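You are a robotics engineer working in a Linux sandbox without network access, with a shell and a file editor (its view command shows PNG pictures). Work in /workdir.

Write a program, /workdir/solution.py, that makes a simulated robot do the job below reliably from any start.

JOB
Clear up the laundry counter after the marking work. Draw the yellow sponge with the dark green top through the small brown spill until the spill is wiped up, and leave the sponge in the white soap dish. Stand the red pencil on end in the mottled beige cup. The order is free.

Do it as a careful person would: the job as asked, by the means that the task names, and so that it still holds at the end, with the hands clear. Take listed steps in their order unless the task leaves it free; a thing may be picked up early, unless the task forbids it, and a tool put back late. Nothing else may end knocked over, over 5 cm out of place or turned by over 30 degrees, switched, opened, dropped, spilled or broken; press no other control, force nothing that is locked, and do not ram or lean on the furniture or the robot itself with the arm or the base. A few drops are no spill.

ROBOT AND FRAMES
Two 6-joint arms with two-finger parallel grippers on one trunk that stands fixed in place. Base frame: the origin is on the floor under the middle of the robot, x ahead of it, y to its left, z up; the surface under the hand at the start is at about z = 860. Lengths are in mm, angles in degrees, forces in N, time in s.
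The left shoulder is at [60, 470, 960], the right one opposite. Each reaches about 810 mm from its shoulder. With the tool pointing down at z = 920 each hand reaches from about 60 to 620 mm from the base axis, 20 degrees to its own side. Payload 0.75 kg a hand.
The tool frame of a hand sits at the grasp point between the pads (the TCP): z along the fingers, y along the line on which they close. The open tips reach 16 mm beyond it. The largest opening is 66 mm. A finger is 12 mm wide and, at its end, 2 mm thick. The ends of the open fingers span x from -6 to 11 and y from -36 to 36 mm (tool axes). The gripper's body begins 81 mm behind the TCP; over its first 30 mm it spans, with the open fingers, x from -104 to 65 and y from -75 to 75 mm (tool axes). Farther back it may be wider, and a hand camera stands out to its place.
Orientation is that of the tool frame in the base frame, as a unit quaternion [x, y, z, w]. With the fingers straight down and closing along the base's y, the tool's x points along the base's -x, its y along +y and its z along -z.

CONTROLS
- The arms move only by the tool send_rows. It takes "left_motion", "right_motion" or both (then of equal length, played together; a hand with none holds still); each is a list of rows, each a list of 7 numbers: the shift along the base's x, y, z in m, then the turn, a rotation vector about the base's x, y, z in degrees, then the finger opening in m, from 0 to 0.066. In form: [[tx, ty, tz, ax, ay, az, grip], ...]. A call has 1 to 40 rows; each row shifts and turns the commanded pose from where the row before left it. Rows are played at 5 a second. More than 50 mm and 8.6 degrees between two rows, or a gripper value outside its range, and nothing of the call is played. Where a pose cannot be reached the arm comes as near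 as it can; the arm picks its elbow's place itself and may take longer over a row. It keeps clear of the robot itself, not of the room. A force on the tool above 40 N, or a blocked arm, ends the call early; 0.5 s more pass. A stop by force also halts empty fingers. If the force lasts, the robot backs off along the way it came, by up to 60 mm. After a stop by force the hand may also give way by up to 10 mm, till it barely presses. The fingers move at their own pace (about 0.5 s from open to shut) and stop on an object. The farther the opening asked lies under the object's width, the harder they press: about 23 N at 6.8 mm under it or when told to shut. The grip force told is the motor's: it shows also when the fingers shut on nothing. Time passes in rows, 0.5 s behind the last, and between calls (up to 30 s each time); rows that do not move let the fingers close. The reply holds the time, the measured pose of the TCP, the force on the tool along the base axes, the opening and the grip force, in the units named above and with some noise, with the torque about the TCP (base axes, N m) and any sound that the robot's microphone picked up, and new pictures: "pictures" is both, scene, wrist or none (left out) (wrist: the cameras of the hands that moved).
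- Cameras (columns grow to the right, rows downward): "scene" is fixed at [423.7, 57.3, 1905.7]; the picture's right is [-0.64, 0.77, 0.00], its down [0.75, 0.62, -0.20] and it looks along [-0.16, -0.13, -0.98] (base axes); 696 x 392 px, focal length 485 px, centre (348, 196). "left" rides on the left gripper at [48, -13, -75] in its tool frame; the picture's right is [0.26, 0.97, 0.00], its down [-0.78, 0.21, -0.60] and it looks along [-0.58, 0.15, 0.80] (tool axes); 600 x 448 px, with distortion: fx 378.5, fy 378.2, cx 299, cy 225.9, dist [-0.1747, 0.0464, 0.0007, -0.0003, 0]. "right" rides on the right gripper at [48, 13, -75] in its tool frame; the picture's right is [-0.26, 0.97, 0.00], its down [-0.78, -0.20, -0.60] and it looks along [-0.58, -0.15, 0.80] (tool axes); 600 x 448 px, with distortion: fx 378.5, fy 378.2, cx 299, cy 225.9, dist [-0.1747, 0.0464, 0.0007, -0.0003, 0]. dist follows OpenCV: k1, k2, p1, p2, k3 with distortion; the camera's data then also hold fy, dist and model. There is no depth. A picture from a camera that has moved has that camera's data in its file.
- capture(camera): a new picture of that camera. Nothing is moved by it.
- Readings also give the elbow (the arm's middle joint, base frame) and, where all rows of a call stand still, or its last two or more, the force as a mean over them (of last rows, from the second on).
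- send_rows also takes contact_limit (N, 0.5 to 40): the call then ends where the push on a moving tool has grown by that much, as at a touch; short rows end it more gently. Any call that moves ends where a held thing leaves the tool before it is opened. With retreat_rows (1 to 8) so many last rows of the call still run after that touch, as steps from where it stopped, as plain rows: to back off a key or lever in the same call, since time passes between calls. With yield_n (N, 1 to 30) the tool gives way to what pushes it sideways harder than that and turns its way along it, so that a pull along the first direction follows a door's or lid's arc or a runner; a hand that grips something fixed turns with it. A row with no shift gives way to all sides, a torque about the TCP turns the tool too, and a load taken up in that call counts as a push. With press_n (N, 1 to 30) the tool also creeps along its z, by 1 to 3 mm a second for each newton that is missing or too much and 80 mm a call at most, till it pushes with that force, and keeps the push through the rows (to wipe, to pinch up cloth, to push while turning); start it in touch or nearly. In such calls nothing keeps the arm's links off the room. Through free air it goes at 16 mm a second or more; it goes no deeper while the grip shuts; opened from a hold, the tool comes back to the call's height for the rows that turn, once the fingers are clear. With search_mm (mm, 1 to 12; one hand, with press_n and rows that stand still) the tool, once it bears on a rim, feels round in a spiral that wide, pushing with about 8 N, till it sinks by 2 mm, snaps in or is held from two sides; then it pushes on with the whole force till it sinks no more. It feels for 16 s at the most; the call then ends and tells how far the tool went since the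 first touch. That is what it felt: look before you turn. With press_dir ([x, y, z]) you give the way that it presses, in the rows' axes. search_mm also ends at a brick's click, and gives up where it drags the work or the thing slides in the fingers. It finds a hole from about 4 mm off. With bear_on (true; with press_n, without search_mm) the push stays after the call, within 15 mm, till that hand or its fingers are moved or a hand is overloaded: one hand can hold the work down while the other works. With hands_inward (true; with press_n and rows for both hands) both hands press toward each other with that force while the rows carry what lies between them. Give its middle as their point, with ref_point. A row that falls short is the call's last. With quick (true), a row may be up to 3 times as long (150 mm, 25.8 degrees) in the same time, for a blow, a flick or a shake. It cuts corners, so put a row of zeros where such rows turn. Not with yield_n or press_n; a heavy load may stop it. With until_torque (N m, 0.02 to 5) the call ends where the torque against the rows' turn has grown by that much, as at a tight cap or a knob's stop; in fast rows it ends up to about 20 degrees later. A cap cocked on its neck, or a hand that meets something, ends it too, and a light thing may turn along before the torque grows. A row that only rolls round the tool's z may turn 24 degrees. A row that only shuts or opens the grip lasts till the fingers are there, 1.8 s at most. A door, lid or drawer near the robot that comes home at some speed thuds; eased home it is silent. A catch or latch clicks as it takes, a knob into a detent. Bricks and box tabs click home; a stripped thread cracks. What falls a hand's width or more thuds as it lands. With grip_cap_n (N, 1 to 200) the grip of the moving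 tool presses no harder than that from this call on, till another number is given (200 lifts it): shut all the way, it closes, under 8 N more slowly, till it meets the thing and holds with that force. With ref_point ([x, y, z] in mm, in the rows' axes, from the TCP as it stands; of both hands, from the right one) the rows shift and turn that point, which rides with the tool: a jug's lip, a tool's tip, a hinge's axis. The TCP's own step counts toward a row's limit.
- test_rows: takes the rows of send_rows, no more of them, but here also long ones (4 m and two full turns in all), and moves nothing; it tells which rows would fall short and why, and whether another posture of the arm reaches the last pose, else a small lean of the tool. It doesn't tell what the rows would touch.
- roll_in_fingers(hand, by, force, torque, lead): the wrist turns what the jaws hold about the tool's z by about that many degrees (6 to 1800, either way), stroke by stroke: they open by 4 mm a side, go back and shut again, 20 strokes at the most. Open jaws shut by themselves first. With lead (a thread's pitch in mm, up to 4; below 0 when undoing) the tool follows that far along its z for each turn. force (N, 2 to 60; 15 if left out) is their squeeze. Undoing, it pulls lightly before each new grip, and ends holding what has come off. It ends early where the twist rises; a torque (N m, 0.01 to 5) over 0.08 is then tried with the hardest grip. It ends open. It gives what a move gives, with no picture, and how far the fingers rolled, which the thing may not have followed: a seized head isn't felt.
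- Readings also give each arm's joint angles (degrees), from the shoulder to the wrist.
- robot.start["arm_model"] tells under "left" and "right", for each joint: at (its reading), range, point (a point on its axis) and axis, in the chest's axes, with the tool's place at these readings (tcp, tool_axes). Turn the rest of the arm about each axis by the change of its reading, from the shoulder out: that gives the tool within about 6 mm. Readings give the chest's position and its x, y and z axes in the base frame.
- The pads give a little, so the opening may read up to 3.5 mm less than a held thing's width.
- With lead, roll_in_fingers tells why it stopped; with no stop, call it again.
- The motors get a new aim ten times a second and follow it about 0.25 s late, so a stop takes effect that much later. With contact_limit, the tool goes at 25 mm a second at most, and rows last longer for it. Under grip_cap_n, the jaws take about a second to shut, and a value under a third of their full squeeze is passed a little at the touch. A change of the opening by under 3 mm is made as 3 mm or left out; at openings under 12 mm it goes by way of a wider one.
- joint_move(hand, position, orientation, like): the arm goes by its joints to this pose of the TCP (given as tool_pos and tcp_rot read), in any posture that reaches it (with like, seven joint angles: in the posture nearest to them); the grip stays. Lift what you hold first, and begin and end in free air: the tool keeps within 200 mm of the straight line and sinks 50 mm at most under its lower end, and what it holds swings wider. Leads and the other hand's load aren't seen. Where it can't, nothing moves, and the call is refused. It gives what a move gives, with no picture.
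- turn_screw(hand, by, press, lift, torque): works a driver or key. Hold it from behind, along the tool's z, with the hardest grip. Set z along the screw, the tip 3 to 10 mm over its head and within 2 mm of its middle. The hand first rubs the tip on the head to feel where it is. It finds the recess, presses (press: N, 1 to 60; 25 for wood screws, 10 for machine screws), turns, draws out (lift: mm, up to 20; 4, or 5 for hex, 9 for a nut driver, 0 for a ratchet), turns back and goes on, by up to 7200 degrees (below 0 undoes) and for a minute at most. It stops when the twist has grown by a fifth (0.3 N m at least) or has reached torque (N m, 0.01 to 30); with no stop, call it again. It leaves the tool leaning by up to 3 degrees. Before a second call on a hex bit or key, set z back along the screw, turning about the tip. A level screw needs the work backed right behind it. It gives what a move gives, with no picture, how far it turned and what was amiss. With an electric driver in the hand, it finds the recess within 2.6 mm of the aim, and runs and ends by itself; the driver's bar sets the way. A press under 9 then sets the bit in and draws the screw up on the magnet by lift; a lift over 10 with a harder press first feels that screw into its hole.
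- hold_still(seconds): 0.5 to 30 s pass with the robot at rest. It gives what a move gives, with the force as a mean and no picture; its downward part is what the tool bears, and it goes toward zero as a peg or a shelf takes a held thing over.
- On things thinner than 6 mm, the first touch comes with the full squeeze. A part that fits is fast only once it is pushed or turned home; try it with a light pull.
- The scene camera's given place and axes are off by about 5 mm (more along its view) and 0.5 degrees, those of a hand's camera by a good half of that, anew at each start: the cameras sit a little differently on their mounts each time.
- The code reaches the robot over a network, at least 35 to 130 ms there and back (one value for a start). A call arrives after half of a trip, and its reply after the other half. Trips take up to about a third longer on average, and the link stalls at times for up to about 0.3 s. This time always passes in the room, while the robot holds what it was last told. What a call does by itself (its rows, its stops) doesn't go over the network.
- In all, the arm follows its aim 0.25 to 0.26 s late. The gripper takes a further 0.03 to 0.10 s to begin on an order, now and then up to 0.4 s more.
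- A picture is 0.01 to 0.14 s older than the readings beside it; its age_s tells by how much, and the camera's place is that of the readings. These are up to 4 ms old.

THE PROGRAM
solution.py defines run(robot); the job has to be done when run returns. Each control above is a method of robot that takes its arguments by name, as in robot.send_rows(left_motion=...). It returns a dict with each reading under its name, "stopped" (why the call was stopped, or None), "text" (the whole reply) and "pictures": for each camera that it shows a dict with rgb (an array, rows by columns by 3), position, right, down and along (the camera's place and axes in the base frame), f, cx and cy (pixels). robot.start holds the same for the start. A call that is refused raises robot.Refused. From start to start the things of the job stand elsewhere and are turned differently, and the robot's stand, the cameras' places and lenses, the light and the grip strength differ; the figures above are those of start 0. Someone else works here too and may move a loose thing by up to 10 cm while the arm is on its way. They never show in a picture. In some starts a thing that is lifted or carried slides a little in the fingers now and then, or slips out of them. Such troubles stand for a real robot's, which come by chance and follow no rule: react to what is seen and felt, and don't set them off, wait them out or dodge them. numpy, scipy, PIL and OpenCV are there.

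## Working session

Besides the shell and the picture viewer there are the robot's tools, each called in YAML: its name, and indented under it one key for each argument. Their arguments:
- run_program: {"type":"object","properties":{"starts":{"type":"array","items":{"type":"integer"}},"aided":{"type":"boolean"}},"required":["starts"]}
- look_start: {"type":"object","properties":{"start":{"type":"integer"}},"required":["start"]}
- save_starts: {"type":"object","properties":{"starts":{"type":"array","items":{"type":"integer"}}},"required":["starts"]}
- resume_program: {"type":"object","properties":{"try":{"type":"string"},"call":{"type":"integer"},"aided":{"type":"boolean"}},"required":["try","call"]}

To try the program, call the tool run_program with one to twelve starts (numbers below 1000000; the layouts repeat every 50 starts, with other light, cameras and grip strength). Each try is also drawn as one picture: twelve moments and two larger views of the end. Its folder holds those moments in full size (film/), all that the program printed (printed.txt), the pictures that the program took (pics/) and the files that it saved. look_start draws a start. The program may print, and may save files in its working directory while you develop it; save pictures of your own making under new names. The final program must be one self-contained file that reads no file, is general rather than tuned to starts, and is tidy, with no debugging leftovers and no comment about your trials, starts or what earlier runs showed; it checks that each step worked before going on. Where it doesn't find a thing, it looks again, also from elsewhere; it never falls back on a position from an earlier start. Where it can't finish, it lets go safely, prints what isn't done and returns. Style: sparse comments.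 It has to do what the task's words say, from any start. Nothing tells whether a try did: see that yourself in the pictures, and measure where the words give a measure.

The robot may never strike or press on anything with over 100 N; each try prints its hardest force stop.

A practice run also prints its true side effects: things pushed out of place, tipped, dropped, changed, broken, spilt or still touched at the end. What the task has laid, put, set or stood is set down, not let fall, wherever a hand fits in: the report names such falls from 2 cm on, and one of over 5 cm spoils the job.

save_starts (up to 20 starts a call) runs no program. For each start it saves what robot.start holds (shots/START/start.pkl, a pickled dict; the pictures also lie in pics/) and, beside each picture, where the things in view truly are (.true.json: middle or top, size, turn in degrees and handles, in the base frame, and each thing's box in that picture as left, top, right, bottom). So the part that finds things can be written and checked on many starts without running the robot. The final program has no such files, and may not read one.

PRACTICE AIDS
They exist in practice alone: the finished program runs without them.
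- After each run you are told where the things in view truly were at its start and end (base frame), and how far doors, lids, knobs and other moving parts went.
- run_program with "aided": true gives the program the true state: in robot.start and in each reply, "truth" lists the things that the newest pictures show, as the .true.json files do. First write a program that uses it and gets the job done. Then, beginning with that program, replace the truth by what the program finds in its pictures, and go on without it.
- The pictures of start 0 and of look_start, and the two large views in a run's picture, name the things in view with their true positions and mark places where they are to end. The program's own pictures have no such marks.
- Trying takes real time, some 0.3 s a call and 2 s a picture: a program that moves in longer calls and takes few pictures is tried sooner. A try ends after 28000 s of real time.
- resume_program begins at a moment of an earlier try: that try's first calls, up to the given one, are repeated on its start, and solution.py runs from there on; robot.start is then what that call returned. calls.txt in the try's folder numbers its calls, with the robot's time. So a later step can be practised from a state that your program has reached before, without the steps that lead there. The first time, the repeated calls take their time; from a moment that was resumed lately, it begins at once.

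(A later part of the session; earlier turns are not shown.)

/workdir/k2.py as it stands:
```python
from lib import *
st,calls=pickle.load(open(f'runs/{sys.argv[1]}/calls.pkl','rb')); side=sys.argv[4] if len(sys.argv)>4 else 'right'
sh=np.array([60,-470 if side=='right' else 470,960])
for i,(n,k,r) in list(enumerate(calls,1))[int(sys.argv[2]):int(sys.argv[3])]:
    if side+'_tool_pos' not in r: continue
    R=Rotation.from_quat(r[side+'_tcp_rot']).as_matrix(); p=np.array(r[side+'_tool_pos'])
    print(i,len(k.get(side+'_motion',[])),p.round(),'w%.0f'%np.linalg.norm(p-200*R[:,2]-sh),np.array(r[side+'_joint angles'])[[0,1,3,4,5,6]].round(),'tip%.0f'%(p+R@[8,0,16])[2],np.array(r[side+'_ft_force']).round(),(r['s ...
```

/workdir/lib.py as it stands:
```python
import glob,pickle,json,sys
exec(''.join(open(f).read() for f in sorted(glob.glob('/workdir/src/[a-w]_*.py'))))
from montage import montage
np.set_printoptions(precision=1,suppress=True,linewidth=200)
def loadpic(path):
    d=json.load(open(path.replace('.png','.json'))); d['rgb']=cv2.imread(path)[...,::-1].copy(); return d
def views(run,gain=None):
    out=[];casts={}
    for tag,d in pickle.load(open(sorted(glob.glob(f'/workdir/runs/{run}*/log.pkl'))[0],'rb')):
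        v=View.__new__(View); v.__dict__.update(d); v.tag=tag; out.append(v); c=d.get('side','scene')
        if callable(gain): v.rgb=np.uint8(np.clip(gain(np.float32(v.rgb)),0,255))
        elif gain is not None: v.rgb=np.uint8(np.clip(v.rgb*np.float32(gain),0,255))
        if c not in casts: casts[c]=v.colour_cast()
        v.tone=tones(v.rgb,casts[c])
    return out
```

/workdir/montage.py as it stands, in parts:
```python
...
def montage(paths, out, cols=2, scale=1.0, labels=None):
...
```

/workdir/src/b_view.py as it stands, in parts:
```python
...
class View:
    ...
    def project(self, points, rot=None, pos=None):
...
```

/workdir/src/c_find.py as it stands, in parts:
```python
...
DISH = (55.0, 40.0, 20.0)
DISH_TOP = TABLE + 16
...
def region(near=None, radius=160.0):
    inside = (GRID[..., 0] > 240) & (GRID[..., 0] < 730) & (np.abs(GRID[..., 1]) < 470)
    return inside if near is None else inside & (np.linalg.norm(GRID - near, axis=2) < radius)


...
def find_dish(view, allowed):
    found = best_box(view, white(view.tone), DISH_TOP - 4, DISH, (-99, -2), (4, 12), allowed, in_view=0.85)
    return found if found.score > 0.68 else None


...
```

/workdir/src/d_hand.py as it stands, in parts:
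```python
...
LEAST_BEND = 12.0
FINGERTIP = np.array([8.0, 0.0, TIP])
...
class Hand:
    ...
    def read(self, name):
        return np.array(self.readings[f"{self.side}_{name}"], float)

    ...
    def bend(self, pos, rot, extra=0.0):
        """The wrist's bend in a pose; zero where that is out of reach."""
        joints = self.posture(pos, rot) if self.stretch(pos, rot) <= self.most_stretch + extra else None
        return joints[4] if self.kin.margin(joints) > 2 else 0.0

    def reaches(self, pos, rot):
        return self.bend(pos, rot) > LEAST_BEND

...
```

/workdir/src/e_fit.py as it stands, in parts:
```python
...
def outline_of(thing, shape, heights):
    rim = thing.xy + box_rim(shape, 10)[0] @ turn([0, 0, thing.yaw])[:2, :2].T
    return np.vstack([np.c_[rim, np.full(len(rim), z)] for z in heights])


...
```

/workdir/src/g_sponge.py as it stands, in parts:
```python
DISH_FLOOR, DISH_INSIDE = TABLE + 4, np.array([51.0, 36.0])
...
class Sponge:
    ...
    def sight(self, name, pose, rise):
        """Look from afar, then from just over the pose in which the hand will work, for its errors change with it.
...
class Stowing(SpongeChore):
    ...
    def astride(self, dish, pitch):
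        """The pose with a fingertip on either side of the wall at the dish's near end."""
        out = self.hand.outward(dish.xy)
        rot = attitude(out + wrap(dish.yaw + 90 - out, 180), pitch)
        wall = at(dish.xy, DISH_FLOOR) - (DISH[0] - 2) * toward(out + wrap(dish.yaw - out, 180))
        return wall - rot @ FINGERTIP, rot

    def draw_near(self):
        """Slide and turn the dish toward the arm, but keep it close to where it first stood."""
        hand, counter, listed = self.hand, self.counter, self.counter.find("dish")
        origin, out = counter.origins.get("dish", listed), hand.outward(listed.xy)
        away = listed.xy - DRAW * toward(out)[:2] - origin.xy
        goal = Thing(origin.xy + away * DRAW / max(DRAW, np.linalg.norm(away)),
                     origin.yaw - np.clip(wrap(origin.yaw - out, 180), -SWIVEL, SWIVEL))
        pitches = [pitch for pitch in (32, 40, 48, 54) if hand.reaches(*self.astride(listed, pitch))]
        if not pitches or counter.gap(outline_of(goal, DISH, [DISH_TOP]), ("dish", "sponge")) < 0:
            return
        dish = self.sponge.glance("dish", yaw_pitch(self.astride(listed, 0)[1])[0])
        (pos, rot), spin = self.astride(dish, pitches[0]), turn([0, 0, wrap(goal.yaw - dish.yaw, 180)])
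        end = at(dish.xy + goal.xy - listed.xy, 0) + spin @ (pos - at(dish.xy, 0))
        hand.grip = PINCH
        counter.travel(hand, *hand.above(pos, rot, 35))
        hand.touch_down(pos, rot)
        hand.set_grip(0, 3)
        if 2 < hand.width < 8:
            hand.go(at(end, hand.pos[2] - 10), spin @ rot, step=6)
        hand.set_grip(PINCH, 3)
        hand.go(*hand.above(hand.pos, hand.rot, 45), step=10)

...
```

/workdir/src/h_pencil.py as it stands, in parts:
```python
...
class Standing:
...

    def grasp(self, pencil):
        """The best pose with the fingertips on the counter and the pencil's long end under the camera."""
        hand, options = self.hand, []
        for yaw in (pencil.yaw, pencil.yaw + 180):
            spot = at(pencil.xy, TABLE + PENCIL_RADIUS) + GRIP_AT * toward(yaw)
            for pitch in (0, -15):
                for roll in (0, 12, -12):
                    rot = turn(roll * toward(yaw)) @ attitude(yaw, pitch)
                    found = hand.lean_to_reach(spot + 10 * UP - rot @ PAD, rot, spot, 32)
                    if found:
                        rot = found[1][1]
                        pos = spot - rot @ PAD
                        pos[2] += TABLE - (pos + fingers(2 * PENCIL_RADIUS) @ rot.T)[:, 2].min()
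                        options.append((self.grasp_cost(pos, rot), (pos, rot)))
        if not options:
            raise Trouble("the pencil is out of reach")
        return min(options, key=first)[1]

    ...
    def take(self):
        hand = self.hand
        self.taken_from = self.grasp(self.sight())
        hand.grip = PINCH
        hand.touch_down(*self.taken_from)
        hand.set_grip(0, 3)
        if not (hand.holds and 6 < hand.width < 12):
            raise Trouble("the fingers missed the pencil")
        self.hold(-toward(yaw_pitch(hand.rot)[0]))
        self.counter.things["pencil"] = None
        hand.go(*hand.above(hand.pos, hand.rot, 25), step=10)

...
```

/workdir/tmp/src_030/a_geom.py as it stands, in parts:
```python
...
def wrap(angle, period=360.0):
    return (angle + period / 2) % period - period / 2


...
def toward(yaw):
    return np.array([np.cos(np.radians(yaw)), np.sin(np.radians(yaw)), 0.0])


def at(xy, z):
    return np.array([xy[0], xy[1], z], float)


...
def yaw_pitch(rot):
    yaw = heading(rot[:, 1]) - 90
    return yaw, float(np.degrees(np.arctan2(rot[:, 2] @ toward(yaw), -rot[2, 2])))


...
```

run_program:
  starts: [51,52,56,60,63,65,74,75,85,87]

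```text
start 51: the program ran to its end; ended at 337 s after 169 calls; force stops 0; side effects: none; picture: runs/042_start51/film.png
truly, at the start (base frame, mm): sponge middle [396.0, -84.0, 876.0]; soap dish middle [549.0, -108.0, 868.0], turned 129.0 degrees; eye pencil middle [455.0, 183.0, 864.0], turned -178.0 degrees; brush cup middle [536.0, 174.0, 905.0], turned 120.0 degrees; ultrasonic cleaner start button middle [571.0, 320.0, 909.0], slid to -0.0 (shut 0.0, open 4.0)
truly, at the end (base frame, mm): sponge middle [539.0, -111.0, 880.0]; soap dish middle [539.0, -113.0, 868.0], turned 138.0 degrees; eye pencil middle [455.0, 183.0, 864.0], turned -178.0 degrees; brush cup middle [536.0, 174.0, 905.0], turned 120.0 degrees; mixing cup middle [470.0, 600.0, 903.0], turned -90.0 degrees; green wiping cloth middle [462.0, -422.0, 863.0], its own corners [[363.0, -318.0, 863.0], [357.0, -516.0, 863.0], [556.0, -522.0, 864.0], [562.0, -325.0, 865.0]], 100% lying open; ultrasonic cleaner start button middle [571.0, 320.0, 909.0], slid to -0.0 (shut 0.0, open 4.0)
truly, parts that move: ultrasonic cleaner start button slides from 0 (shut) to 4 (open) mm: -0 at the start, -0 to -0 on the way, -0 at the end; ultrasonic cleaner lid turns from 0 (shut) to 105 (open) degrees: -0 at the start, -0 to -0 on the way, -0 at the end; towel warmer door turns from 0 (shut) to 110 (open) degrees: 0 at the start, 0 to 0 on the way, 0 at the end; battery charger spring contact slides from 0 (shut) to 4 (open) mm: -0 at the start, -0 to -0 on the way, -0 at the end; cleaning cupboard right door turns from 0 (shut) to 100 (open) degrees: 0 at the start, 0 to 0 on the way, 0 at the end; hand vacuum power button slides from 0 (shut) to 2 (open) mm: -0 at the start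, -0 to -0 on the way, -0 at the end
117 [('left hand out of reach, approached as far as the arm can', 'row 1 (row 1: joint 6 at its end (1 is at the shoulder); short by 20.0 mm and 5.0 degre None
Trouble: the fingers missed the pencil.
Trouble: a place is out of reach.
   !! 128 [('left hand out of reach, approached as far as the arm can', 'row 21 (row 21: joint 6 at its end (1 is at the shoulder); short by 3.0 mm and 3.0 degr None
   !! 129 [('left hand out of reach, approached as far as the arm can', 'row 1 (row 1: joint 6 at its end (1 is at the shoulder); short by 5.0 mm and 5.0 degree None
   !! 130 [('left hand out of reach, approached as far as the arm can', 'row 1 (row 1: joint 6 at its end (1 is at the shoulder); short by 4.0 mm and 5.0 degree None
   !! 131 [('left hand out of reach, approached as far as the arm can', 'row 1 (row 1: joint 6 at its end (1 is at the shoulder); short by 19.0 mm and 5.0 degre None
Trouble: the fingers missed the pencil.
Trouble: a place is out of reach.
   !! 142 [('left hand out of reach, approached as far as the arm can', 'row 21 (row 21: joint 6 at its end (1 is at the shoulder); short by 3.0 mm and 3.0 degr None
   !! 143 [('left hand out of reach, approached as far as the arm can', 'row 1 (row 1: joint 6 at its end (1 is at the shoulder); short by 3.0 mm and 5.0 degree None
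   !! 144 [('left hand out of reach, approached as far as the arm can', 'row 1 (row 1: joint 6 at its end (1 is at the shoulder); short by 5.0 mm and 5.0 degree None
   !! 145 [('left hand out of reach, approached as far as the arm can', 'row 1 (row 1: joint 6 at its end (1 is at the shoulder); short by 18.0 mm and 5.0 degre None
Trouble: the fingers missed the pencil.
Trouble: a place is out of reach.
   !! 156 [('left hand out of reach, approached as far as the arm can', 'row 21 (row 21: joint 6 at its end (1 is at the shoulder); short by 3.0 mm and 3.0 degr None
   !! 157 [('left hand out of reach, approached as far as the arm can', 'row 1 (row 1: joint 6 at its end (1 is at the shoulder); short by 5.0 mm and 5.0 degree None
   !! 158 [('left hand out of reach, approached as far as the arm can', 'row 1 (row 1: joint 6 at its end (1 is at the shoulder); short by 4.0 mm and 5.0 degree None
   !! 159 [('left hand out of reach, approached as far as the arm can', 'row 1 (row 1: joint 6 at its end (1 is at the shoulder); short by 18.0 mm and 5.0 degre None
Trouble: the fingers missed the pencil.
Trouble: a place is out of reach.
Not done: standing the pencil in the cup.
calls 169

start 52: the program ran to its end; ended at 242 s after 120 calls; force stops 0; side effects: none; picture: runs/042_start52/film.png
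truly, at the start (base frame, mm): sponge middle [364.0, -131.0, 876.0]; soap dish middle [601.0, -198.0, 868.0], turned -21.0 degrees; eye pencil middle [314.0, 135.0, 864.0], turned -14.0 degrees; brush cup middle [404.0, 377.0, 905.0], turned 159.0 degrees; ultrasonic cleaner start button middle [521.0, 370.0, 909.0], slid to -0.0 (shut 0.0, open 4.0); ultrasonic cleaner lid middle [608.0, 410.0, 984.0], turned to -0.0 degrees (shut 0.0, open 105.0); green wiping cloth middle [412.0, -372.0, 863.0], its own corners [[313.0, -268.0, 863.0], [307.0, -466.0, 863.0], [506.0, -472.0, 864.0], [512.0, -275.0, 865.0]], 100% lying open; ultrasonic cleaner middle [592.0, 410.0, 920.0], turned -90.0 degrees
truly, at the end (base frame, mm): sponge middle [625.0, -114.0, 880.0]; soap dish middle [626.0, -112.0, 868.0], turned -20.0 degrees; eye pencil middle [409.0, 370.0, 923.0], turned -169.0 degrees; brush cup middle [404.0, 377.0, 905.0], turned 159.0 degrees; green wiping cloth middle [412.0, -372.0, 863.0], its own corners [[313.0, -268.0, 863.0], [307.0, -466.0, 863.0], [506.0, -472.0, 864.0], [512.0, -275.0, 865.0]], 100% lying open; mixing cup middle [420.0, 650.0, 903.0], turned -90.0 degrees; ultrasonic cleaner start button middle [521.0, 370.0, 909.0], slid to -0.0 (shut 0.0, open 4.0); towel warmer door middle [577.0, -611.0, 1059.0], turned to 0.0 degrees (shut 0.0, open 110.0); ultrasonic cleaner lid middle [608.0, 410.0, 984.0], turned to -0.0 degrees (shut 0.0, open 105.0); ultrasonic cleaner middle [592.0, 410.0, 920.0], turned -90.0 degrees
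truly, parts that move: ultrasonic cleaner start button slides from 0 (shut) to 4 (open) mm: -0 at the start, -0 to -0 on the way, -0 at the end; ultrasonic cleaner lid turns from 0 (shut) to 105 (open) degrees: -0 at the start, -0 to -0 on the way, -0 at the end; towel warmer door turns from 0 (shut) to 110 (open) degrees: 0 at the start, 0 to 0 on the way, 0 at the end; battery charger spring contact slides from 0 (shut) to 4 (open) mm: -0 at the start, -0 to -0 on the way, -0 at the end; cleaning cupboard right door turns from 0 (shut) to 100 (open) degrees: 0 at the start, 0 to 0 on the way, 0 at the end; hand vacuum power button slides from 0 (shut) to 2 (open) mm: -0 at the start, -0 to -0 on the way, -0 at the end; glass cleaner spray trigger turns from 0 (shut) to 24 (open) degrees: -0 at the start, -0 to -0 on the way, -0 at the end; sensor soap dispenser switch turns from -11 (shut) to 11 (open) degrees: -11 at the start, -11 to -11 on the way, -11 at the end
Trouble: the dish is not where it was.
calls 120

start 56: the program ran to its end; ended at 235 s after 122 calls; force stops 0; side effects: none; picture: runs/042_start56/film.png
truly, at the start (base frame, mm): sponge middle [374.0, -108.0, 876.0]; soap dish middle [545.0, -167.0, 868.0], turned 132.0 degrees; eye pencil middle [554.0, 151.0, 864.0], turned 170.0 degrees; brush cup middle [410.0, 325.0, 905.0], turned -165.0 degrees; ultrasonic cleaner start button middle [521.0, 370.0, 909.0], slid to -0.0 (shut 0.0, open 4.0); ultrasonic cleaner lid middle [608.0, 410.0, 984.0], turned to -0.0 degrees (shut 0.0, open 105.0); green wiping cloth middle [412.0, -372.0, 863.0], its own corners [[313.0, -268.0, 863.0], [307.0, -466.0, 863.0], [506.0, -472.0, 864.0], [512.0, -275.0, 865.0]], 100%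 lying open; ultrasonic cleaner middle [592.0, 410.0, 920.0], turned -90.0 degrees
truly, at the end (base frame, mm): sponge middle [605.0, -169.0, 880.0]; soap dish middle [608.0, -171.0, 868.0], turned 132.0 degrees; eye pencil middle [410.0, 317.0, 923.0], turned -164.0 degrees; brush cup middle [407.0, 324.0, 905.0], turned -168.0 degrees; green wiping cloth middle [412.0, -372.0, 863.0], its own corners [[313.0, -268.0, 863.0], [307.0, -466.0, 863.0], [506.0, -472.0, 864.0], [512.0, -275.0, 865.0]], 100% lying open; mixing cup middle [420.0, 650.0, 903.0], turned -90.0 degrees; ultrasonic cleaner start button middle [521.0, 370.0, 909.0], slid to -0.0 (shut 0.0, open 4.0); towel warmer door middle [577.0, -611.0, 1059.0], turned to 0.0 degrees (shut 0.0, open 110.0); ultrasonic cleaner lid middle [608.0, 410.0, 984.0], turned to -0.0 degrees (shut 0.0, open 105.0); ultrasonic cleaner middle [592.0, 410.0, 920.0], turned -90.0 degrees
truly, parts that move: ultrasonic cleaner start button slides from 0 (shut) to 4 (open) mm: -0 at the start, -0 to -0 on the way, -0 at the end; ultrasonic cleaner lid turns from 0 (shut) to 105 (open) degrees: -0 at the start, -0 to -0 on the way, -0 at the end; towel warmer door turns from 0 (shut) to 110 (open) degrees: 0 at the start, 0 to 0 on the way, 0 at the end; hand vacuum power button slides from 0 (shut) to 2 (open) mm: -0 at the start, -0 to -0 on the way, -0 at the end; cleaning cupboard right door turns from 0 (shut) to 100 (open) degrees: 0 at the start, 0 to 0 on the way, 0 at the end; battery charger spring contact slides from 0 (shut) to 4 (open) mm: -0 at the start, -0 to -0 on the way, -0 at the end
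Trouble: the dish is not where it was.
calls 122

start 60: the program ran to its end; ended at 195 s after 103 calls; force stops 0; side effects: none; picture: runs/042_start60/film.png
truly, at the start (base frame, mm): sponge middle [449.0, -217.0, 876.0]; soap dish middle [574.0, -246.0, 868.0], turned -76.0 degrees; eye pencil middle [377.0, 57.0, 864.0], turned -163.0 degrees; brush cup middle [428.0, 185.0, 905.0], turned 113.0 degrees; green wiping cloth middle [412.0, -422.0, 863.0], its own corners [[313.0, -318.0, 863.0], [307.0, -516.0, 863.0], [506.0, -522.0, 864.0], [512.0, -325.0, 865.0]], 100% lying open; ultrasonic cleaner start button middle [521.0, 320.0, 909.0], slid to -0.0 (shut 0.0, open 4.0); ultrasonic cleaner lid middle [608.0, 360.0, 984.0], turned to -0.0 degrees (shut 0.0, open 105.0)
truly, at the end (base frame, mm): sponge middle [576.0, -245.0, 880.0]; soap dish middle [574.0, -246.0, 868.0], turned -76.0 degrees; eye pencil middle [428.0, 177.0, 923.0], turned -108.0 degrees; brush cup middle [428.0, 185.0, 905.0], turned 113.0 degrees; mixing cup middle [420.0, 600.0, 903.0], turned -90.0 degrees; green wiping cloth middle [412.0, -422.0, 863.0], its own corners [[313.0, -318.0, 863.0], [307.0, -516.0, 863.0], [506.0, -522.0, 864.0], [512.0, -325.0, 865.0]], 100% lying open; ultrasonic cleaner start button middle [521.0, 320.0, 909.0], slid to -0.0 (shut 0.0, open 4.0); towel warmer door middle [577.0, -661.0, 1059.0], turned to 0.0 degrees (shut 0.0, open 110.0); ultrasonic cleaner lid middle [608.0, 360.0, 984.0], turned to -0.0 degrees (shut 0.0, open 105.0)
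truly, parts that move: ultrasonic cleaner start button slides from 0 (shut) to 4 (open) mm: -0 at the start, -0 to -0 on the way, -0 at the end; ultrasonic cleaner lid turns from 0 (shut) to 105 (open) degrees: -0 at the start, -0 to -0 on the way, -0 at the end; towel warmer door turns from 0 (shut) to 110 (open) degrees: 0 at the start, 0 to 0 on the way, 0 at the end; hand vacuum power button slides from 0 (shut) to 2 (open) mm: -0 at the start, -0 to -0 on the way, -0 at the end; battery charger spring contact slides from 0 (shut) to 4 (open) mm: -0 at the start, -0 to -0 on the way, -0 at the end; cleaning cupboard right door turns from 0 (shut) to 100 (open) degrees: 0 at the start, 0 to 0 on the way, 0 at the end
calls 103

start 63: the program ran to its end; ended at 193 s after 98 calls; force stops 0; side effects: none; picture: runs/042_start63/film.png
truly, at the start (base frame, mm): sponge middle [342.0, -104.0, 876.0]; soap dish middle [482.0, -234.0, 868.0], turned 142.0 degrees; eye pencil middle [343.0, 38.0, 864.0], turned -119.0 degrees; brush cup middle [536.0, 199.0, 905.0], turned 1.0 degrees; ultrasonic cleaner start button middle [521.0, 320.0, 909.0], slid to -0.0 (shut 0.0, open 4.0); ultrasonic cleaner lid middle [608.0, 360.0, 984.0], turned to -0.0 degrees (shut 0.0, open 105.0); green wiping cloth middle [412.0, -422.0, 863.0], its own corners [[313.0, -318.0, 863.0], [307.0, -516.0, 863.0], [506.0, -522.0, 864.0], [512.0, -325.0, 865.0]], 100% lying open
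truly, at the end (base frame, mm): sponge middle [481.0, -234.0, 880.0]; soap dish middle [482.0, -234.0, 868.0], turned 143.0 degrees; eye pencil middle [542.0, 195.0, 923.0], turned -126.0 degrees; brush cup middle [536.0, 199.0, 905.0], turned 1.0 degrees; mixing cup middle [420.0, 600.0, 903.0], turned -90.0 degrees; green wiping cloth middle [412.0, -422.0, 863.0], its own corners [[313.0, -318.0, 863.0], [307.0, -516.0, 863.0], [506.0, -522.0, 864.0], [512.0, -325.0, 865.0]], 100% lying open; ultrasonic cleaner start button middle [521.0, 320.0, 909.0], slid to -0.0 (shut 0.0, open 4.0); towel warmer door middle [577.0, -661.0, 1059.0], turned to 0.0 degrees (shut 0.0, open 110.0); ultrasonic cleaner lid middle [608.0, 360.0, 984.0], turned to -0.0 degrees (shut 0.0, open 105.0)
truly, parts that move: ultrasonic cleaner start button slides from 0 (shut) to 4 (open) mm: -0 at the start, -0 to -0 on the way, -0 at the end; ultrasonic cleaner lid turns from 0 (shut) to 105 (open) degrees: -0 at the start, -0 to -0 on the way, -0 at the end; towel warmer door turns from 0 (shut) to 110 (open) degrees: 0 at the start, 0 to 0 on the way, 0 at the end; cleaning cupboard right door turns from 0 (shut) to 100 (open) degrees: 0 at the start, 0 to 0 on the way, 0 at the end; hand vacuum power button slides from 0 (shut) to 2 (open) mm: -0 at the start, -0 to -0 on the way, -0 at the end; battery charger spring contact slides from 0 (shut) to 4 (open) mm: -0 at the start, -0 to -0 on the way, -0 at the end; travel wash tube flip top turns from 0 (shut) to 150 (open) degrees: -0 at the start, -0 to -0 on the way, -0 at the end
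calls 98

start 65: the program ran to its end; ended at 205 s after 103 calls; force stops 0; side effects: none; picture: runs/042_start65/film.png
truly, at the start (base frame, mm): sponge middle [309.0, -44.0, 876.0]; soap dish middle [610.0, -244.0, 868.0], turned -95.0 degrees; eye pencil middle [435.0, 128.0, 864.0], turned -125.0 degrees; brush cup middle [329.0, 255.0, 905.0], turned -91.0 degrees; ultrasonic cleaner start button middle [521.0, 320.0, 909.0], slid to -0.0 (shut 0.0, open 4.0); green wiping cloth middle [412.0, -422.0, 863.0], its own corners [[313.0, -318.0, 863.0], [307.0, -516.0, 863.0], [506.0, -522.0, 864.0], [512.0, -325.0, 865.0]], 100% lying open
truly, at the end (base frame, mm): sponge middle [608.0, -244.0, 880.0]; soap dish middle [610.0, -244.0, 868.0], turned -95.0 degrees; eye pencil middle [324.0, 247.0, 923.0], turned -102.0 degrees; brush cup middle [329.0, 255.0, 905.0], turned -91.0 degrees; mixing cup middle [420.0, 600.0, 903.0], turned -90.0 degrees; green wiping cloth middle [412.0, -422.0, 863.0], its own corners [[313.0, -318.0, 863.0], [307.0, -516.0, 863.0], [506.0, -522.0, 864.0], [512.0, -325.0, 865.0]], 100% lying open; ultrasonic cleaner start button middle [521.0, 320.0, 909.0], slid to -0.0 (shut 0.0, open 4.0); towel warmer door middle [577.0, -661.0, 1059.0], turned to 0.0 degrees (shut 0.0, open 110.0); ultrasonic cleaner lid middle [608.0, 360.0, 984.0], turned to -0.0 degrees (shut 0.0, open 105.0); ultrasonic cleaner middle [592.0, 360.0, 920.0], turned -90.0 degrees
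truly, parts that move: ultrasonic cleaner start button slides from 0 (shut) to 4 (open) mm: -0 at the start, -0 to -0 on the way, -0 at the end; ultrasonic cleaner lid turns from 0 (shut) to 105 (open) degrees: -0 at the start, -0 to -0 on the way, -0 at the end; towel warmer door turns from 0 (shut) to 110 (open) degrees: 0 at the start, 0 to 0 on the way, 0 at the end; battery charger spring contact slides from 0 (shut) to 4 (open) mm: -0 at the start, -0 to -0 on the way, -0 at the end
calls 103

start 74: the program ran to its end; ended at 235 s after 130 calls; force stops 0; side effects: none; picture: runs/042_start74/film.png
truly, at the start (base frame, mm): sponge middle [386.0, -20.0, 876.0]; soap dish middle [667.0, -138.0, 868.0], turned -26.0 degrees; eye pencil middle [404.0, 133.0, 864.0], turned 148.0 degrees; brush cup middle [410.0, 253.0, 905.0], turned -22.0 degrees; ultrasonic cleaner start button middle [571.0, 320.0, 909.0], slid to -0.0 (shut 0.0, open 4.0)
truly, at the end (base frame, mm): sponge middle [659.0, -143.0, 876.0]; soap dish middle [686.0, -41.0, 868.0], turned -21.0 degrees; eye pencil middle [411.0, 246.0, 923.0], turned -171.0 degrees; brush cup middle [410.0, 253.0, 905.0], turned -22.0 degrees; mixing cup middle [470.0, 600.0, 903.0], turned -90.0 degrees; green wiping cloth middle [462.0, -422.0, 863.0], its own corners [[363.0, -318.0, 863.0], [357.0, -516.0, 863.0], [556.0, -522.0, 864.0], [562.0, -325.0, 865.0]], 100% lying open; ultrasonic cleaner start button middle [571.0, 320.0, 909.0], slid to -0.0 (shut 0.0, open 4.0)
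truly, parts that move: ultrasonic cleaner start button slides from 0 (shut) to 4 (open) mm: -0 at the start, -0 to -0 on the way, -0 at the end; ultrasonic cleaner lid turns from 0 (shut) to 105 (open) degrees: -0 at the start, -0 to -0 on the way, -0 at the end; towel warmer door turns from 0 (shut) to 110 (open) degrees: 0 at the start, 0 to 0 on the way, 0 at the end; battery charger spring contact slides from 0 (shut) to 4 (open) mm: -0 at the start, -0 to -0 on the way, -0 at the end; cleaning cupboard right door turns from 0 (shut) to 100 (open) degrees: 0 at the start, 0 to 0 on the way, 0 at the end; hand vacuum power button slides from 0 (shut) to 2 (open) mm: -0 at the start, -0 to -0 on the way, -0 at the end
  * draw_near
Trouble: the sponge is out of reach.
  * draw_near
Trouble: the sponge is out of reach.
Trouble: the sponge is out of reach.
Trouble: the sponge is out of reach.
Trouble: the sponge is out of reach.
Not done: leaving the sponge in the soap dish.
calls 130

start 75: the program ran to its end; ended at 219 s after 114 calls; force stops 0; side effects: none; picture: runs/042_start75/film.png
truly, at the start (base frame, mm): sponge middle [496.0, -44.0, 876.0]; soap dish middle [596.0, -112.0, 868.0], turned -88.0 degrees; eye pencil middle [364.0, 77.0, 864.0], turned -180.0 degrees; brush cup middle [385.0, 263.0, 905.0], turned 65.0 degrees; ultrasonic cleaner start button middle [521.0, 370.0, 909.0], slid to -0.0 (shut 0.0, open 4.0); ultrasonic cleaner lid middle [608.0, 410.0, 984.0], turned to -0.0 degrees (shut 0.0, open 105.0); green wiping cloth middle [412.0, -372.0, 863.0], its own corners [[313.0, -268.0, 863.0], [307.0, -466.0, 863.0], [506.0, -472.0, 864.0], [512.0, -275.0, 865.0]], 100% lying open
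truly, at the end (base frame, mm): sponge middle [595.0, -112.0, 880.0]; soap dish middle [596.0, -112.0, 868.0], turned -88.0 degrees; eye pencil middle [384.0, 255.0, 923.0], turned 163.0 degrees; brush cup middle [385.0, 263.0, 905.0], turned 65.0 degrees; green wiping cloth middle [412.0, -372.0, 863.0], its own corners [[313.0, -268.0, 863.0], [307.0, -466.0, 863.0], [506.0, -472.0, 864.0], [512.0, -275.0, 865.0]], 100% lying open; mixing cup middle [420.0, 650.0, 903.0], turned -90.0 degrees; ultrasonic cleaner start button middle [521.0, 370.0, 909.0], slid to -0.0 (shut 0.0, open 4.0); towel warmer door middle [577.0, -611.0, 1059.0], turned to 0.0 degrees (shut 0.0, open 110.0); ultrasonic cleaner lid middle [608.0, 410.0, 984.0], turned to -0.0 degrees (shut 0.0, open 105.0); ultrasonic cleaner middle [592.0, 410.0, 920.0], turned -90.0 degrees
truly, parts that move: ultrasonic cleaner start button slides from 0 (shut) to 4 (open) mm: -0 at the start, -0 to -0 on the way, -0 at the end; ultrasonic cleaner lid turns from 0 (shut) to 105 (open) degrees: -0 at the start, -0 to -0 on the way, -0 at the end; towel warmer door turns from 0 (shut) to 110 (open) degrees: 0 at the start, 0 to 0 on the way, 0 at the end; battery charger spring contact slides from 0 (shut) to 4 (open) mm: -0 at the start, -0 to -0 on the way, -0 at the end
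calls 114

start 85: the program ran to its end; ended at 197 s after 108 calls; force stops 0; side effects: none; picture: runs/042_start85/film.png
truly, at the start (base frame, mm): sponge middle [453.0, -164.0, 876.0]; soap dish middle [585.0, -150.0, 868.0], turned -170.0 degrees; eye pencil middle [438.0, 51.0, 864.0], turned -86.0 degrees; brush cup middle [547.0, 127.0, 905.0], turned 72.0 degrees; ultrasonic cleaner start button middle [571.0, 270.0, 909.0], slid to -0.0 (shut 0.0, open 4.0)
truly, at the end (base frame, mm): sponge middle [583.0, -151.0, 880.0]; soap dish middle [585.0, -150.0, 868.0], turned -171.0 degrees; eye pencil middle [554.0, 127.0, 923.0], turned -133.0 degrees; brush cup middle [547.0, 127.0, 905.0], turned 72.0 degrees; mixing cup middle [470.0, 550.0, 903.0], turned -90.0 degrees; green wiping cloth middle [462.0, -472.0, 863.0], its own corners [[363.0, -368.0, 863.0], [357.0, -566.0, 863.0], [556.0, -572.0, 864.0], [562.0, -375.0, 865.0]], 100% lying open
truly, parts that move: ultrasonic cleaner start button slides from 0 (shut) to 4 (open) mm: -0 at the start, -0 to -0 on the way, -0 at the end; ultrasonic cleaner lid turns from 0 (shut) to 105 (open) degrees: -0 at the start, -0 to -0 on the way, -0 at the end; battery charger spring contact slides from 0 (shut) to 4 (open) mm: -0 at the start, -0 to -0 on the way, -0 at the end; hand vacuum power button slides from 0 (shut) to 2 (open) mm: -0 at the start, -0 to -0 on the way, -0 at the end; cleaning cupboard right door turns from 0 (shut) to 100 (open) degrees: 0 at the start, 0 to 0 on the way, 0 at the end
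calls 108

start 87: the program ran to its end; ended at 201 s after 111 calls; force stops 0; side effects: none; picture: runs/042_start87/film.png
truly, at the start (base frame, mm): sponge middle [480.0, -183.0, 876.0]; soap dish middle [628.0, -129.0, 868.0], turned 70.0 degrees; eye pencil middle [384.0, 163.0, 864.0], turned 4.0 degrees; brush cup middle [498.0, 250.0, 905.0], turned -180.0 degrees; green wiping cloth middle [462.0, -372.0, 863.0], its own corners [[363.0, -268.0, 863.0], [357.0, -466.0, 863.0], [556.0, -472.0, 864.0], [562.0, -275.0, 865.0]], 100% lying open
truly, at the end (base frame, mm): sponge middle [627.0, -125.0, 880.0]; soap dish middle [628.0, -129.0, 868.0], turned 70.0 degrees; eye pencil middle [503.0, 242.0, 925.0], turned 30.0 degrees; brush cup middle [498.0, 250.0, 905.0], turned -180.0 degrees; green wiping cloth middle [462.0, -372.0, 863.0], its own corners [[363.0, -268.0, 863.0], [357.0, -466.0, 863.0], [556.0, -472.0, 864.0], [562.0, -275.0, 865.0]], 100% lying open; mixing cup middle [470.0, 650.0, 903.0], turned -90.0 degrees; ultrasonic cleaner start button middle [571.0, 370.0, 909.0], slid to -0.0 (shut 0.0, open 4.0); towel warmer door middle [627.0, -611.0, 1059.0], turned to 0.0 degrees (shut 0.0, open 110.0)
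truly, parts that move: ultrasonic cleaner start button slides from 0 (shut) to 4 (open) mm: -0 at the start, -0 to -0 on the way, -0 at the end; ultrasonic cleaner lid turns from 0 (shut) to 105 (open) degrees: -0 at the start, -0 to -0 on the way, -0 at the end; towel warmer door turns from 0 (shut) to 110 (open) degrees: 0 at the start, 0 to 0 on the way, 0 at the end; hand vacuum power button slides from 0 (shut) to 2 (open) mm: -0 at the start, -0 to -0 on the way, -0 at the end; mending chest top drawer slides from 0 (shut) to 420 (open) mm: 0 at the start, 0 to 0 on the way, 0 at the end; cleaning cupboard right door turns from 0 (shut) to 100 (open) degrees: 0 at the start, 0 to 0 on the way, 0 at the end; battery charger spring contact slides from 0 (shut) to 4 (open) mm: -0 at the start, -0 to -0 on the way, -0 at the end
calls 111
```

```bash
cd /workdir; grep -n "Standing" runs/042_start51/notes.txt | head -3; awk '/Standing run/{f=1} f' runs/042_start51/notes.txt | cut -c1-170 | head -24; python k2.py 042_start51 106 124 left; grep -n "nudge\|TROUBLE\|rim" runs/042_start51/printed.txt | head -5; head -c 1500 runs/042_start51/printed.txt
```

```text
62:>> Standing done call 81
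64:>> Standing run call 81
65:>> Standing take call 81
>> Standing run call 81
>> Standing take call 81
29 call 83 take/sight/vantage left [451.5 233.9 963.2] [-88.  -1.] 65.9 0.1
30 call 85 g/take/sight left [452.7 121.3 914.1] [-88. -15.] 65.9 0.1
     fit_pencil {'xy': array([449. , 179.2]), 'yaw': np.float64(-86.96), 'score': np.float64(1.0)}
TROUBLE the fingers missed the pencil
>> Standing recover call 91
TROUBLE a place is out of reach
31 call 95 scene
>> Standing done call 95
   done -> False
>> Standing run call 95
>> Standing take call 95
32 call 97 take/sight/vantage left [448.5 232.  963.6] [-88.  -0.] 65.9 0.1
33 call 99 g/take/sight left [454.  125.8 913.5] [-88. -16.] 65.9 0.0
     fit_pencil {'xy': array([449.2, 179.3]), 'yaw': np.float64(-86.8), 'score': np.float64(1.0)}
TROUBLE the fingers missed the pencil
>> Standing recover call 105
TROUBLE a place is out of reach
34 call 109 scene
>> Standing done call 109
   done -> False
>> Standing run call 109
>> Standing take call 109
107 35 [ 242.  464. 1139.] w421 [  2. -31. 103.  -1. 108.  -4.] tip1123 [10. -1.  8.] 
108 1 [ 229.  470. 1131.] w407 [ -0. -34. 107.   0. 107.  -0.] tip1115 [ 8. -1.  9.] 
110 15 [448. 234. 962.] w499 [ 31.  21.  80.   0.  80. -56.] tip946 [-14.   9.  -3.] 
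111 1 [449. 234. 962.] w500 [ 31.  21.  80.   0.  80. -56.] tip946 [-14.   9.  -3.] 
112 8 [455. 124. 912.] w556 [ 48.  41.  58. -19.  86. -36.] tip899 [ 4. -3.  6.] 
113 1 [455. 124. 912.] w555 [ 48.  41.  58. -19.  86. -36.] tip899 [ 4. -3.  5.] 
114 30 [449. 191. 907.] w438 [  35.   17.   99.    2.   46. -176.] tip894 [11. -8. -4.] 
115 10 [449. 192. 907.] w438 [  35.   17.   99.    2.   46. -175.] tip894 [15. -9. -3.] 
116 10 [448. 192. 906.] w437 [  35.   17.   99.    1.   46. -175.] tip894 [11. -6. -5.] 
117 10 [448. 192. 906.] w437 [  35.   17.   99.    1.   46. -175.] tip893 [13. -9. -0.] 
118 1 [445. 192. 929.] w445 [  36.   16.   97.    1.   50. -175.] tip916 [-1.  0. -9.] 
119 3 [446. 192. 931.] w446 [  36.   15.   96.    1.   51. -175.] tip918 [-1.  1. -9.] 
120 4 [446. 192. 932.] w446 [  36.   15.   96.    1.   51. -175.] tip919 [ 2. -0. -6.] 
121 35 [ 242.  467. 1140.] w423 [  2. -30. 103.  -1. 108.  -5.] tip1124 [10. -2.  7.] 
122 1 [ 230.  470. 1131.] w408 [  0. -34. 107.   0. 107.   0.] tip1115 [ 7. -2. 10.] 
124 15 [449. 233. 960.] w501 [ 31.  21.  80.   1.  80. -56.] tip944 [-14.   9.  -3.] 
   !! 86 [('left hand out of reach, approached as far as the arm can', 'row 21 (row 21: joint 6 at its end (1 is at the shoulder); short by 3.0 mm and 3.0 degr None
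   !! 87 [('left hand out of reach, approached as far as the arm can', 'row 1 (row 1: joint 6 at its end (1 is at the shoulder); short by 4.0 mm and 5.0 degree None
   !! 88 [('left hand out of reach, approached as far as the arm can', 'row 1 (row 1: joint 6 at its end (1 is at the shoulder); short by 4.0 mm and 5.0 degree None
   !! 89 [('left hand out of reach, approached as far as the arm can', 'row 1 (row 1: joint 6 at its end (1 is at the shoulder); short by 20.0 mm and 5.0 degre None
Trouble: the fingers missed the pencil.
Trouble: a place is out of reach.
   !! 100 [('left hand out of reach, approached as far as the arm can', 'row 21 (row 21: joint 6 at its end (1 is at the shoulder); short by 3.0 mm and 3.0 degr None
   !! 101 [('left hand out of reach, approached as far as the arm can', 'row 1 (row 1: joint 6 at its end (1 is at the shoulder); short by 4.0 mm and 5.0 degree None
   !! 102 [('left hand out of reach, approached as far as the arm can', 'row 1 (row 1: joint 6 at its end (1 is at the shoulder); short by 5.0 mm and 5.0 degree None
   !! 103 [('left hand out of reach, approached as far as the arm can', 'row 1 (row 1: joint 6 at its end (1 is at the shoulder); short by 17.0 mm and 5.0 degre None
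Trouble: the fingers missed the pencil.
Trouble: a place is out of reach.
   !! 114 [('left hand out o
```

View /workdir/runs/042_start51/film.png

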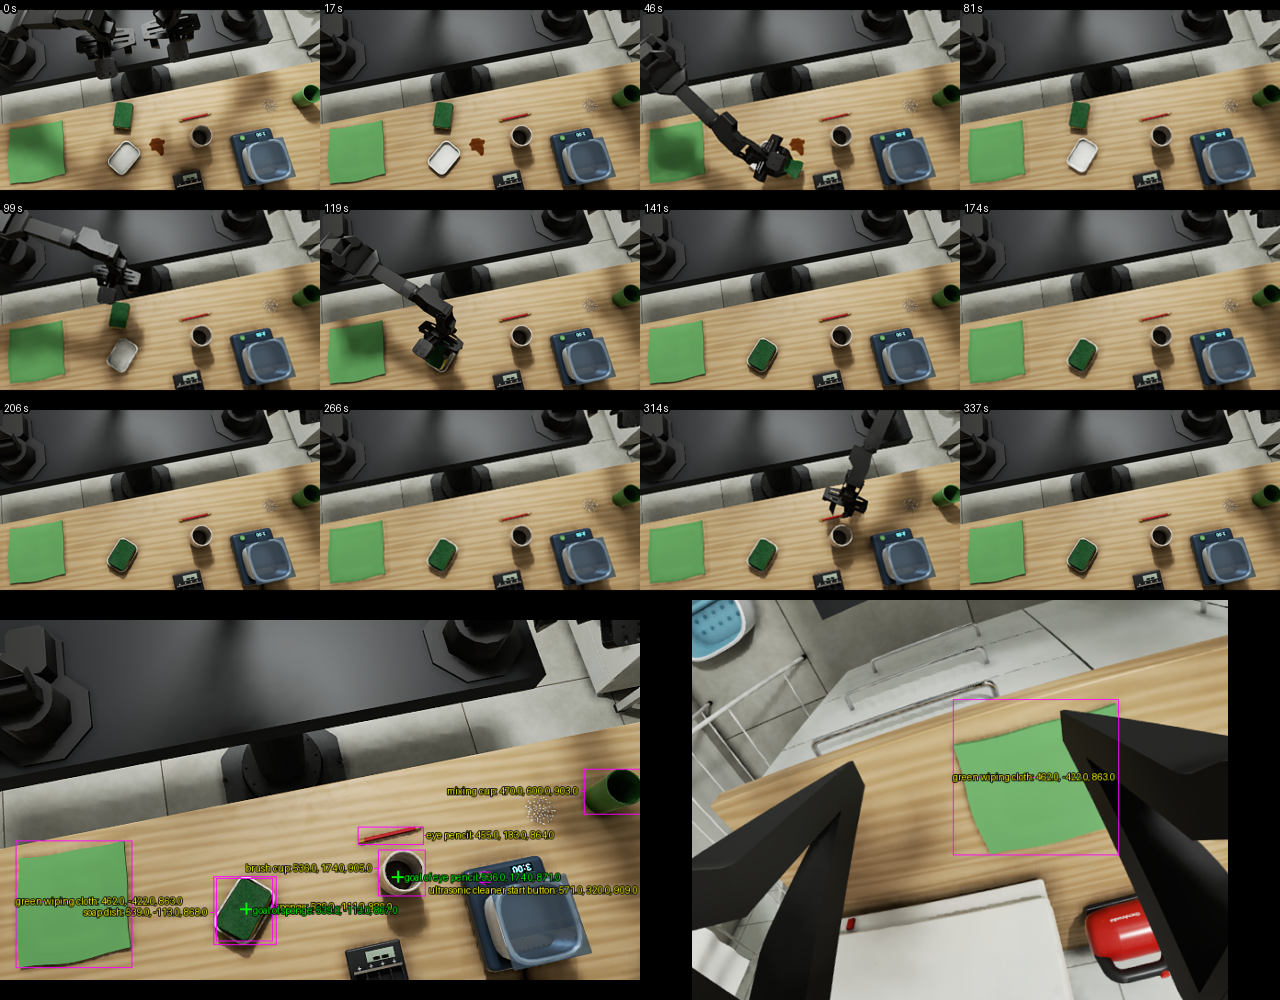

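```bash
cd /workdir && python - <<'E'
p='src/h_pencil.py'; s=open(p).read()
s=s.replace('''    def grasp(self, pencil):
        """The best pose with the fingertips on the counter and the pencil's long end under the camera."""
        hand, options = self.hand, []
        for yaw in (pencil.yaw, pencil.yaw + 180):
''','''    def grasp(self, pencil, turns=(0, 180)):
        """The best pose with the fingertips on the counter and the pencil's long end under the camera."""
        hand, options = self.hand, []
        for yaw in np.add(pencil.yaw, turns):
''')
s=s.replace("self.taken_from = self.grasp(self.sight())","self.taken_from = self.grasp(self.sight(), [0])")
open(p,'w').write(s)
p='src/g_sponge.py'; s=open(p).read()
s=s.replace('''        wall = at(dish.xy, DISH_FLOOR) - (DISH[0] - 2) * toward(out + wrap(dish.yaw - out, 180))
        return wall - rot @ FINGERTIP, rot
''','''        wall = at(dish.xy, DISH_FLOOR) - (DISH[0] - 2) * toward(out + wrap(dish.yaw - out, 180))
        return wall - 12 * toward(yaw_pitch(rot)[0]) - rot @ FINGERTIP, rot
''')
s=s.replace("if hand.reaches(*self.astride(listed, pitch))]","if hand.bend(*self.astride(listed, pitch), extra=pitch - 36) > LEAST_BEND]")
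open(p,'w').write(s)
E
cat > r5.py <<'E'
from lib import *
ims=[];L=[];D=[]
for r in sorted(glob.glob('runs/04[12]_*')):
    V=views(r[5:]); notes=open(r+'/notes.txt').read().split('\n')
    for i,l in enumerate(notes):
        if l.startswith('>> Stowing land'):
            k=int(notes[i-1].split()[0]); now=V[k]; before=[v for v in V[:k] if v.tag=='scene'][-1]
            d=find_dish(before,region()); D.append((r[9:],before.rgb,now.rgb,now.free,before,now,d))
            c=np.int32(before.project(at(d.xy,DISH_TOP)))
            for v in (now,):
                im=v.rgb[...,::-1].copy()
                cs=cv2.findContours(np.uint8(v.free<0.5),cv2.RETR_LIST,cv2.CHAIN_APPROX_NONE)[0]; cv2.drawContours(im,cs,-1,(255,0,255),1)
                p=cv2.copyMakeBorder(im,80,80,80,80,0); im=p[c[1]:c[1]+160,c[0]:c[0]+160]
                im=cv2.resize(im,None,fx=2,fy=2,interpolation=cv2.INTER_CUBIC)
                for u in (v.project(outline_of(d,DISH,[DISH_TOP]))-c+80)*2: cv2.circle(im,tuple(np.int32(u)),1,(255,255,0),-1)
                ims.append(im); L.append(f'{r[-9:]} {k}')
pickle.dump([(n,b.__dict__,v.__dict__,d.xy,d.yaw) for n,_,_,_,b,v,d in D],open('tmp/hover.pkl','wb'))
montage(ims,'tmp/m.png',4,1,L)
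E
python r5.py
```

```text
(no output)
```

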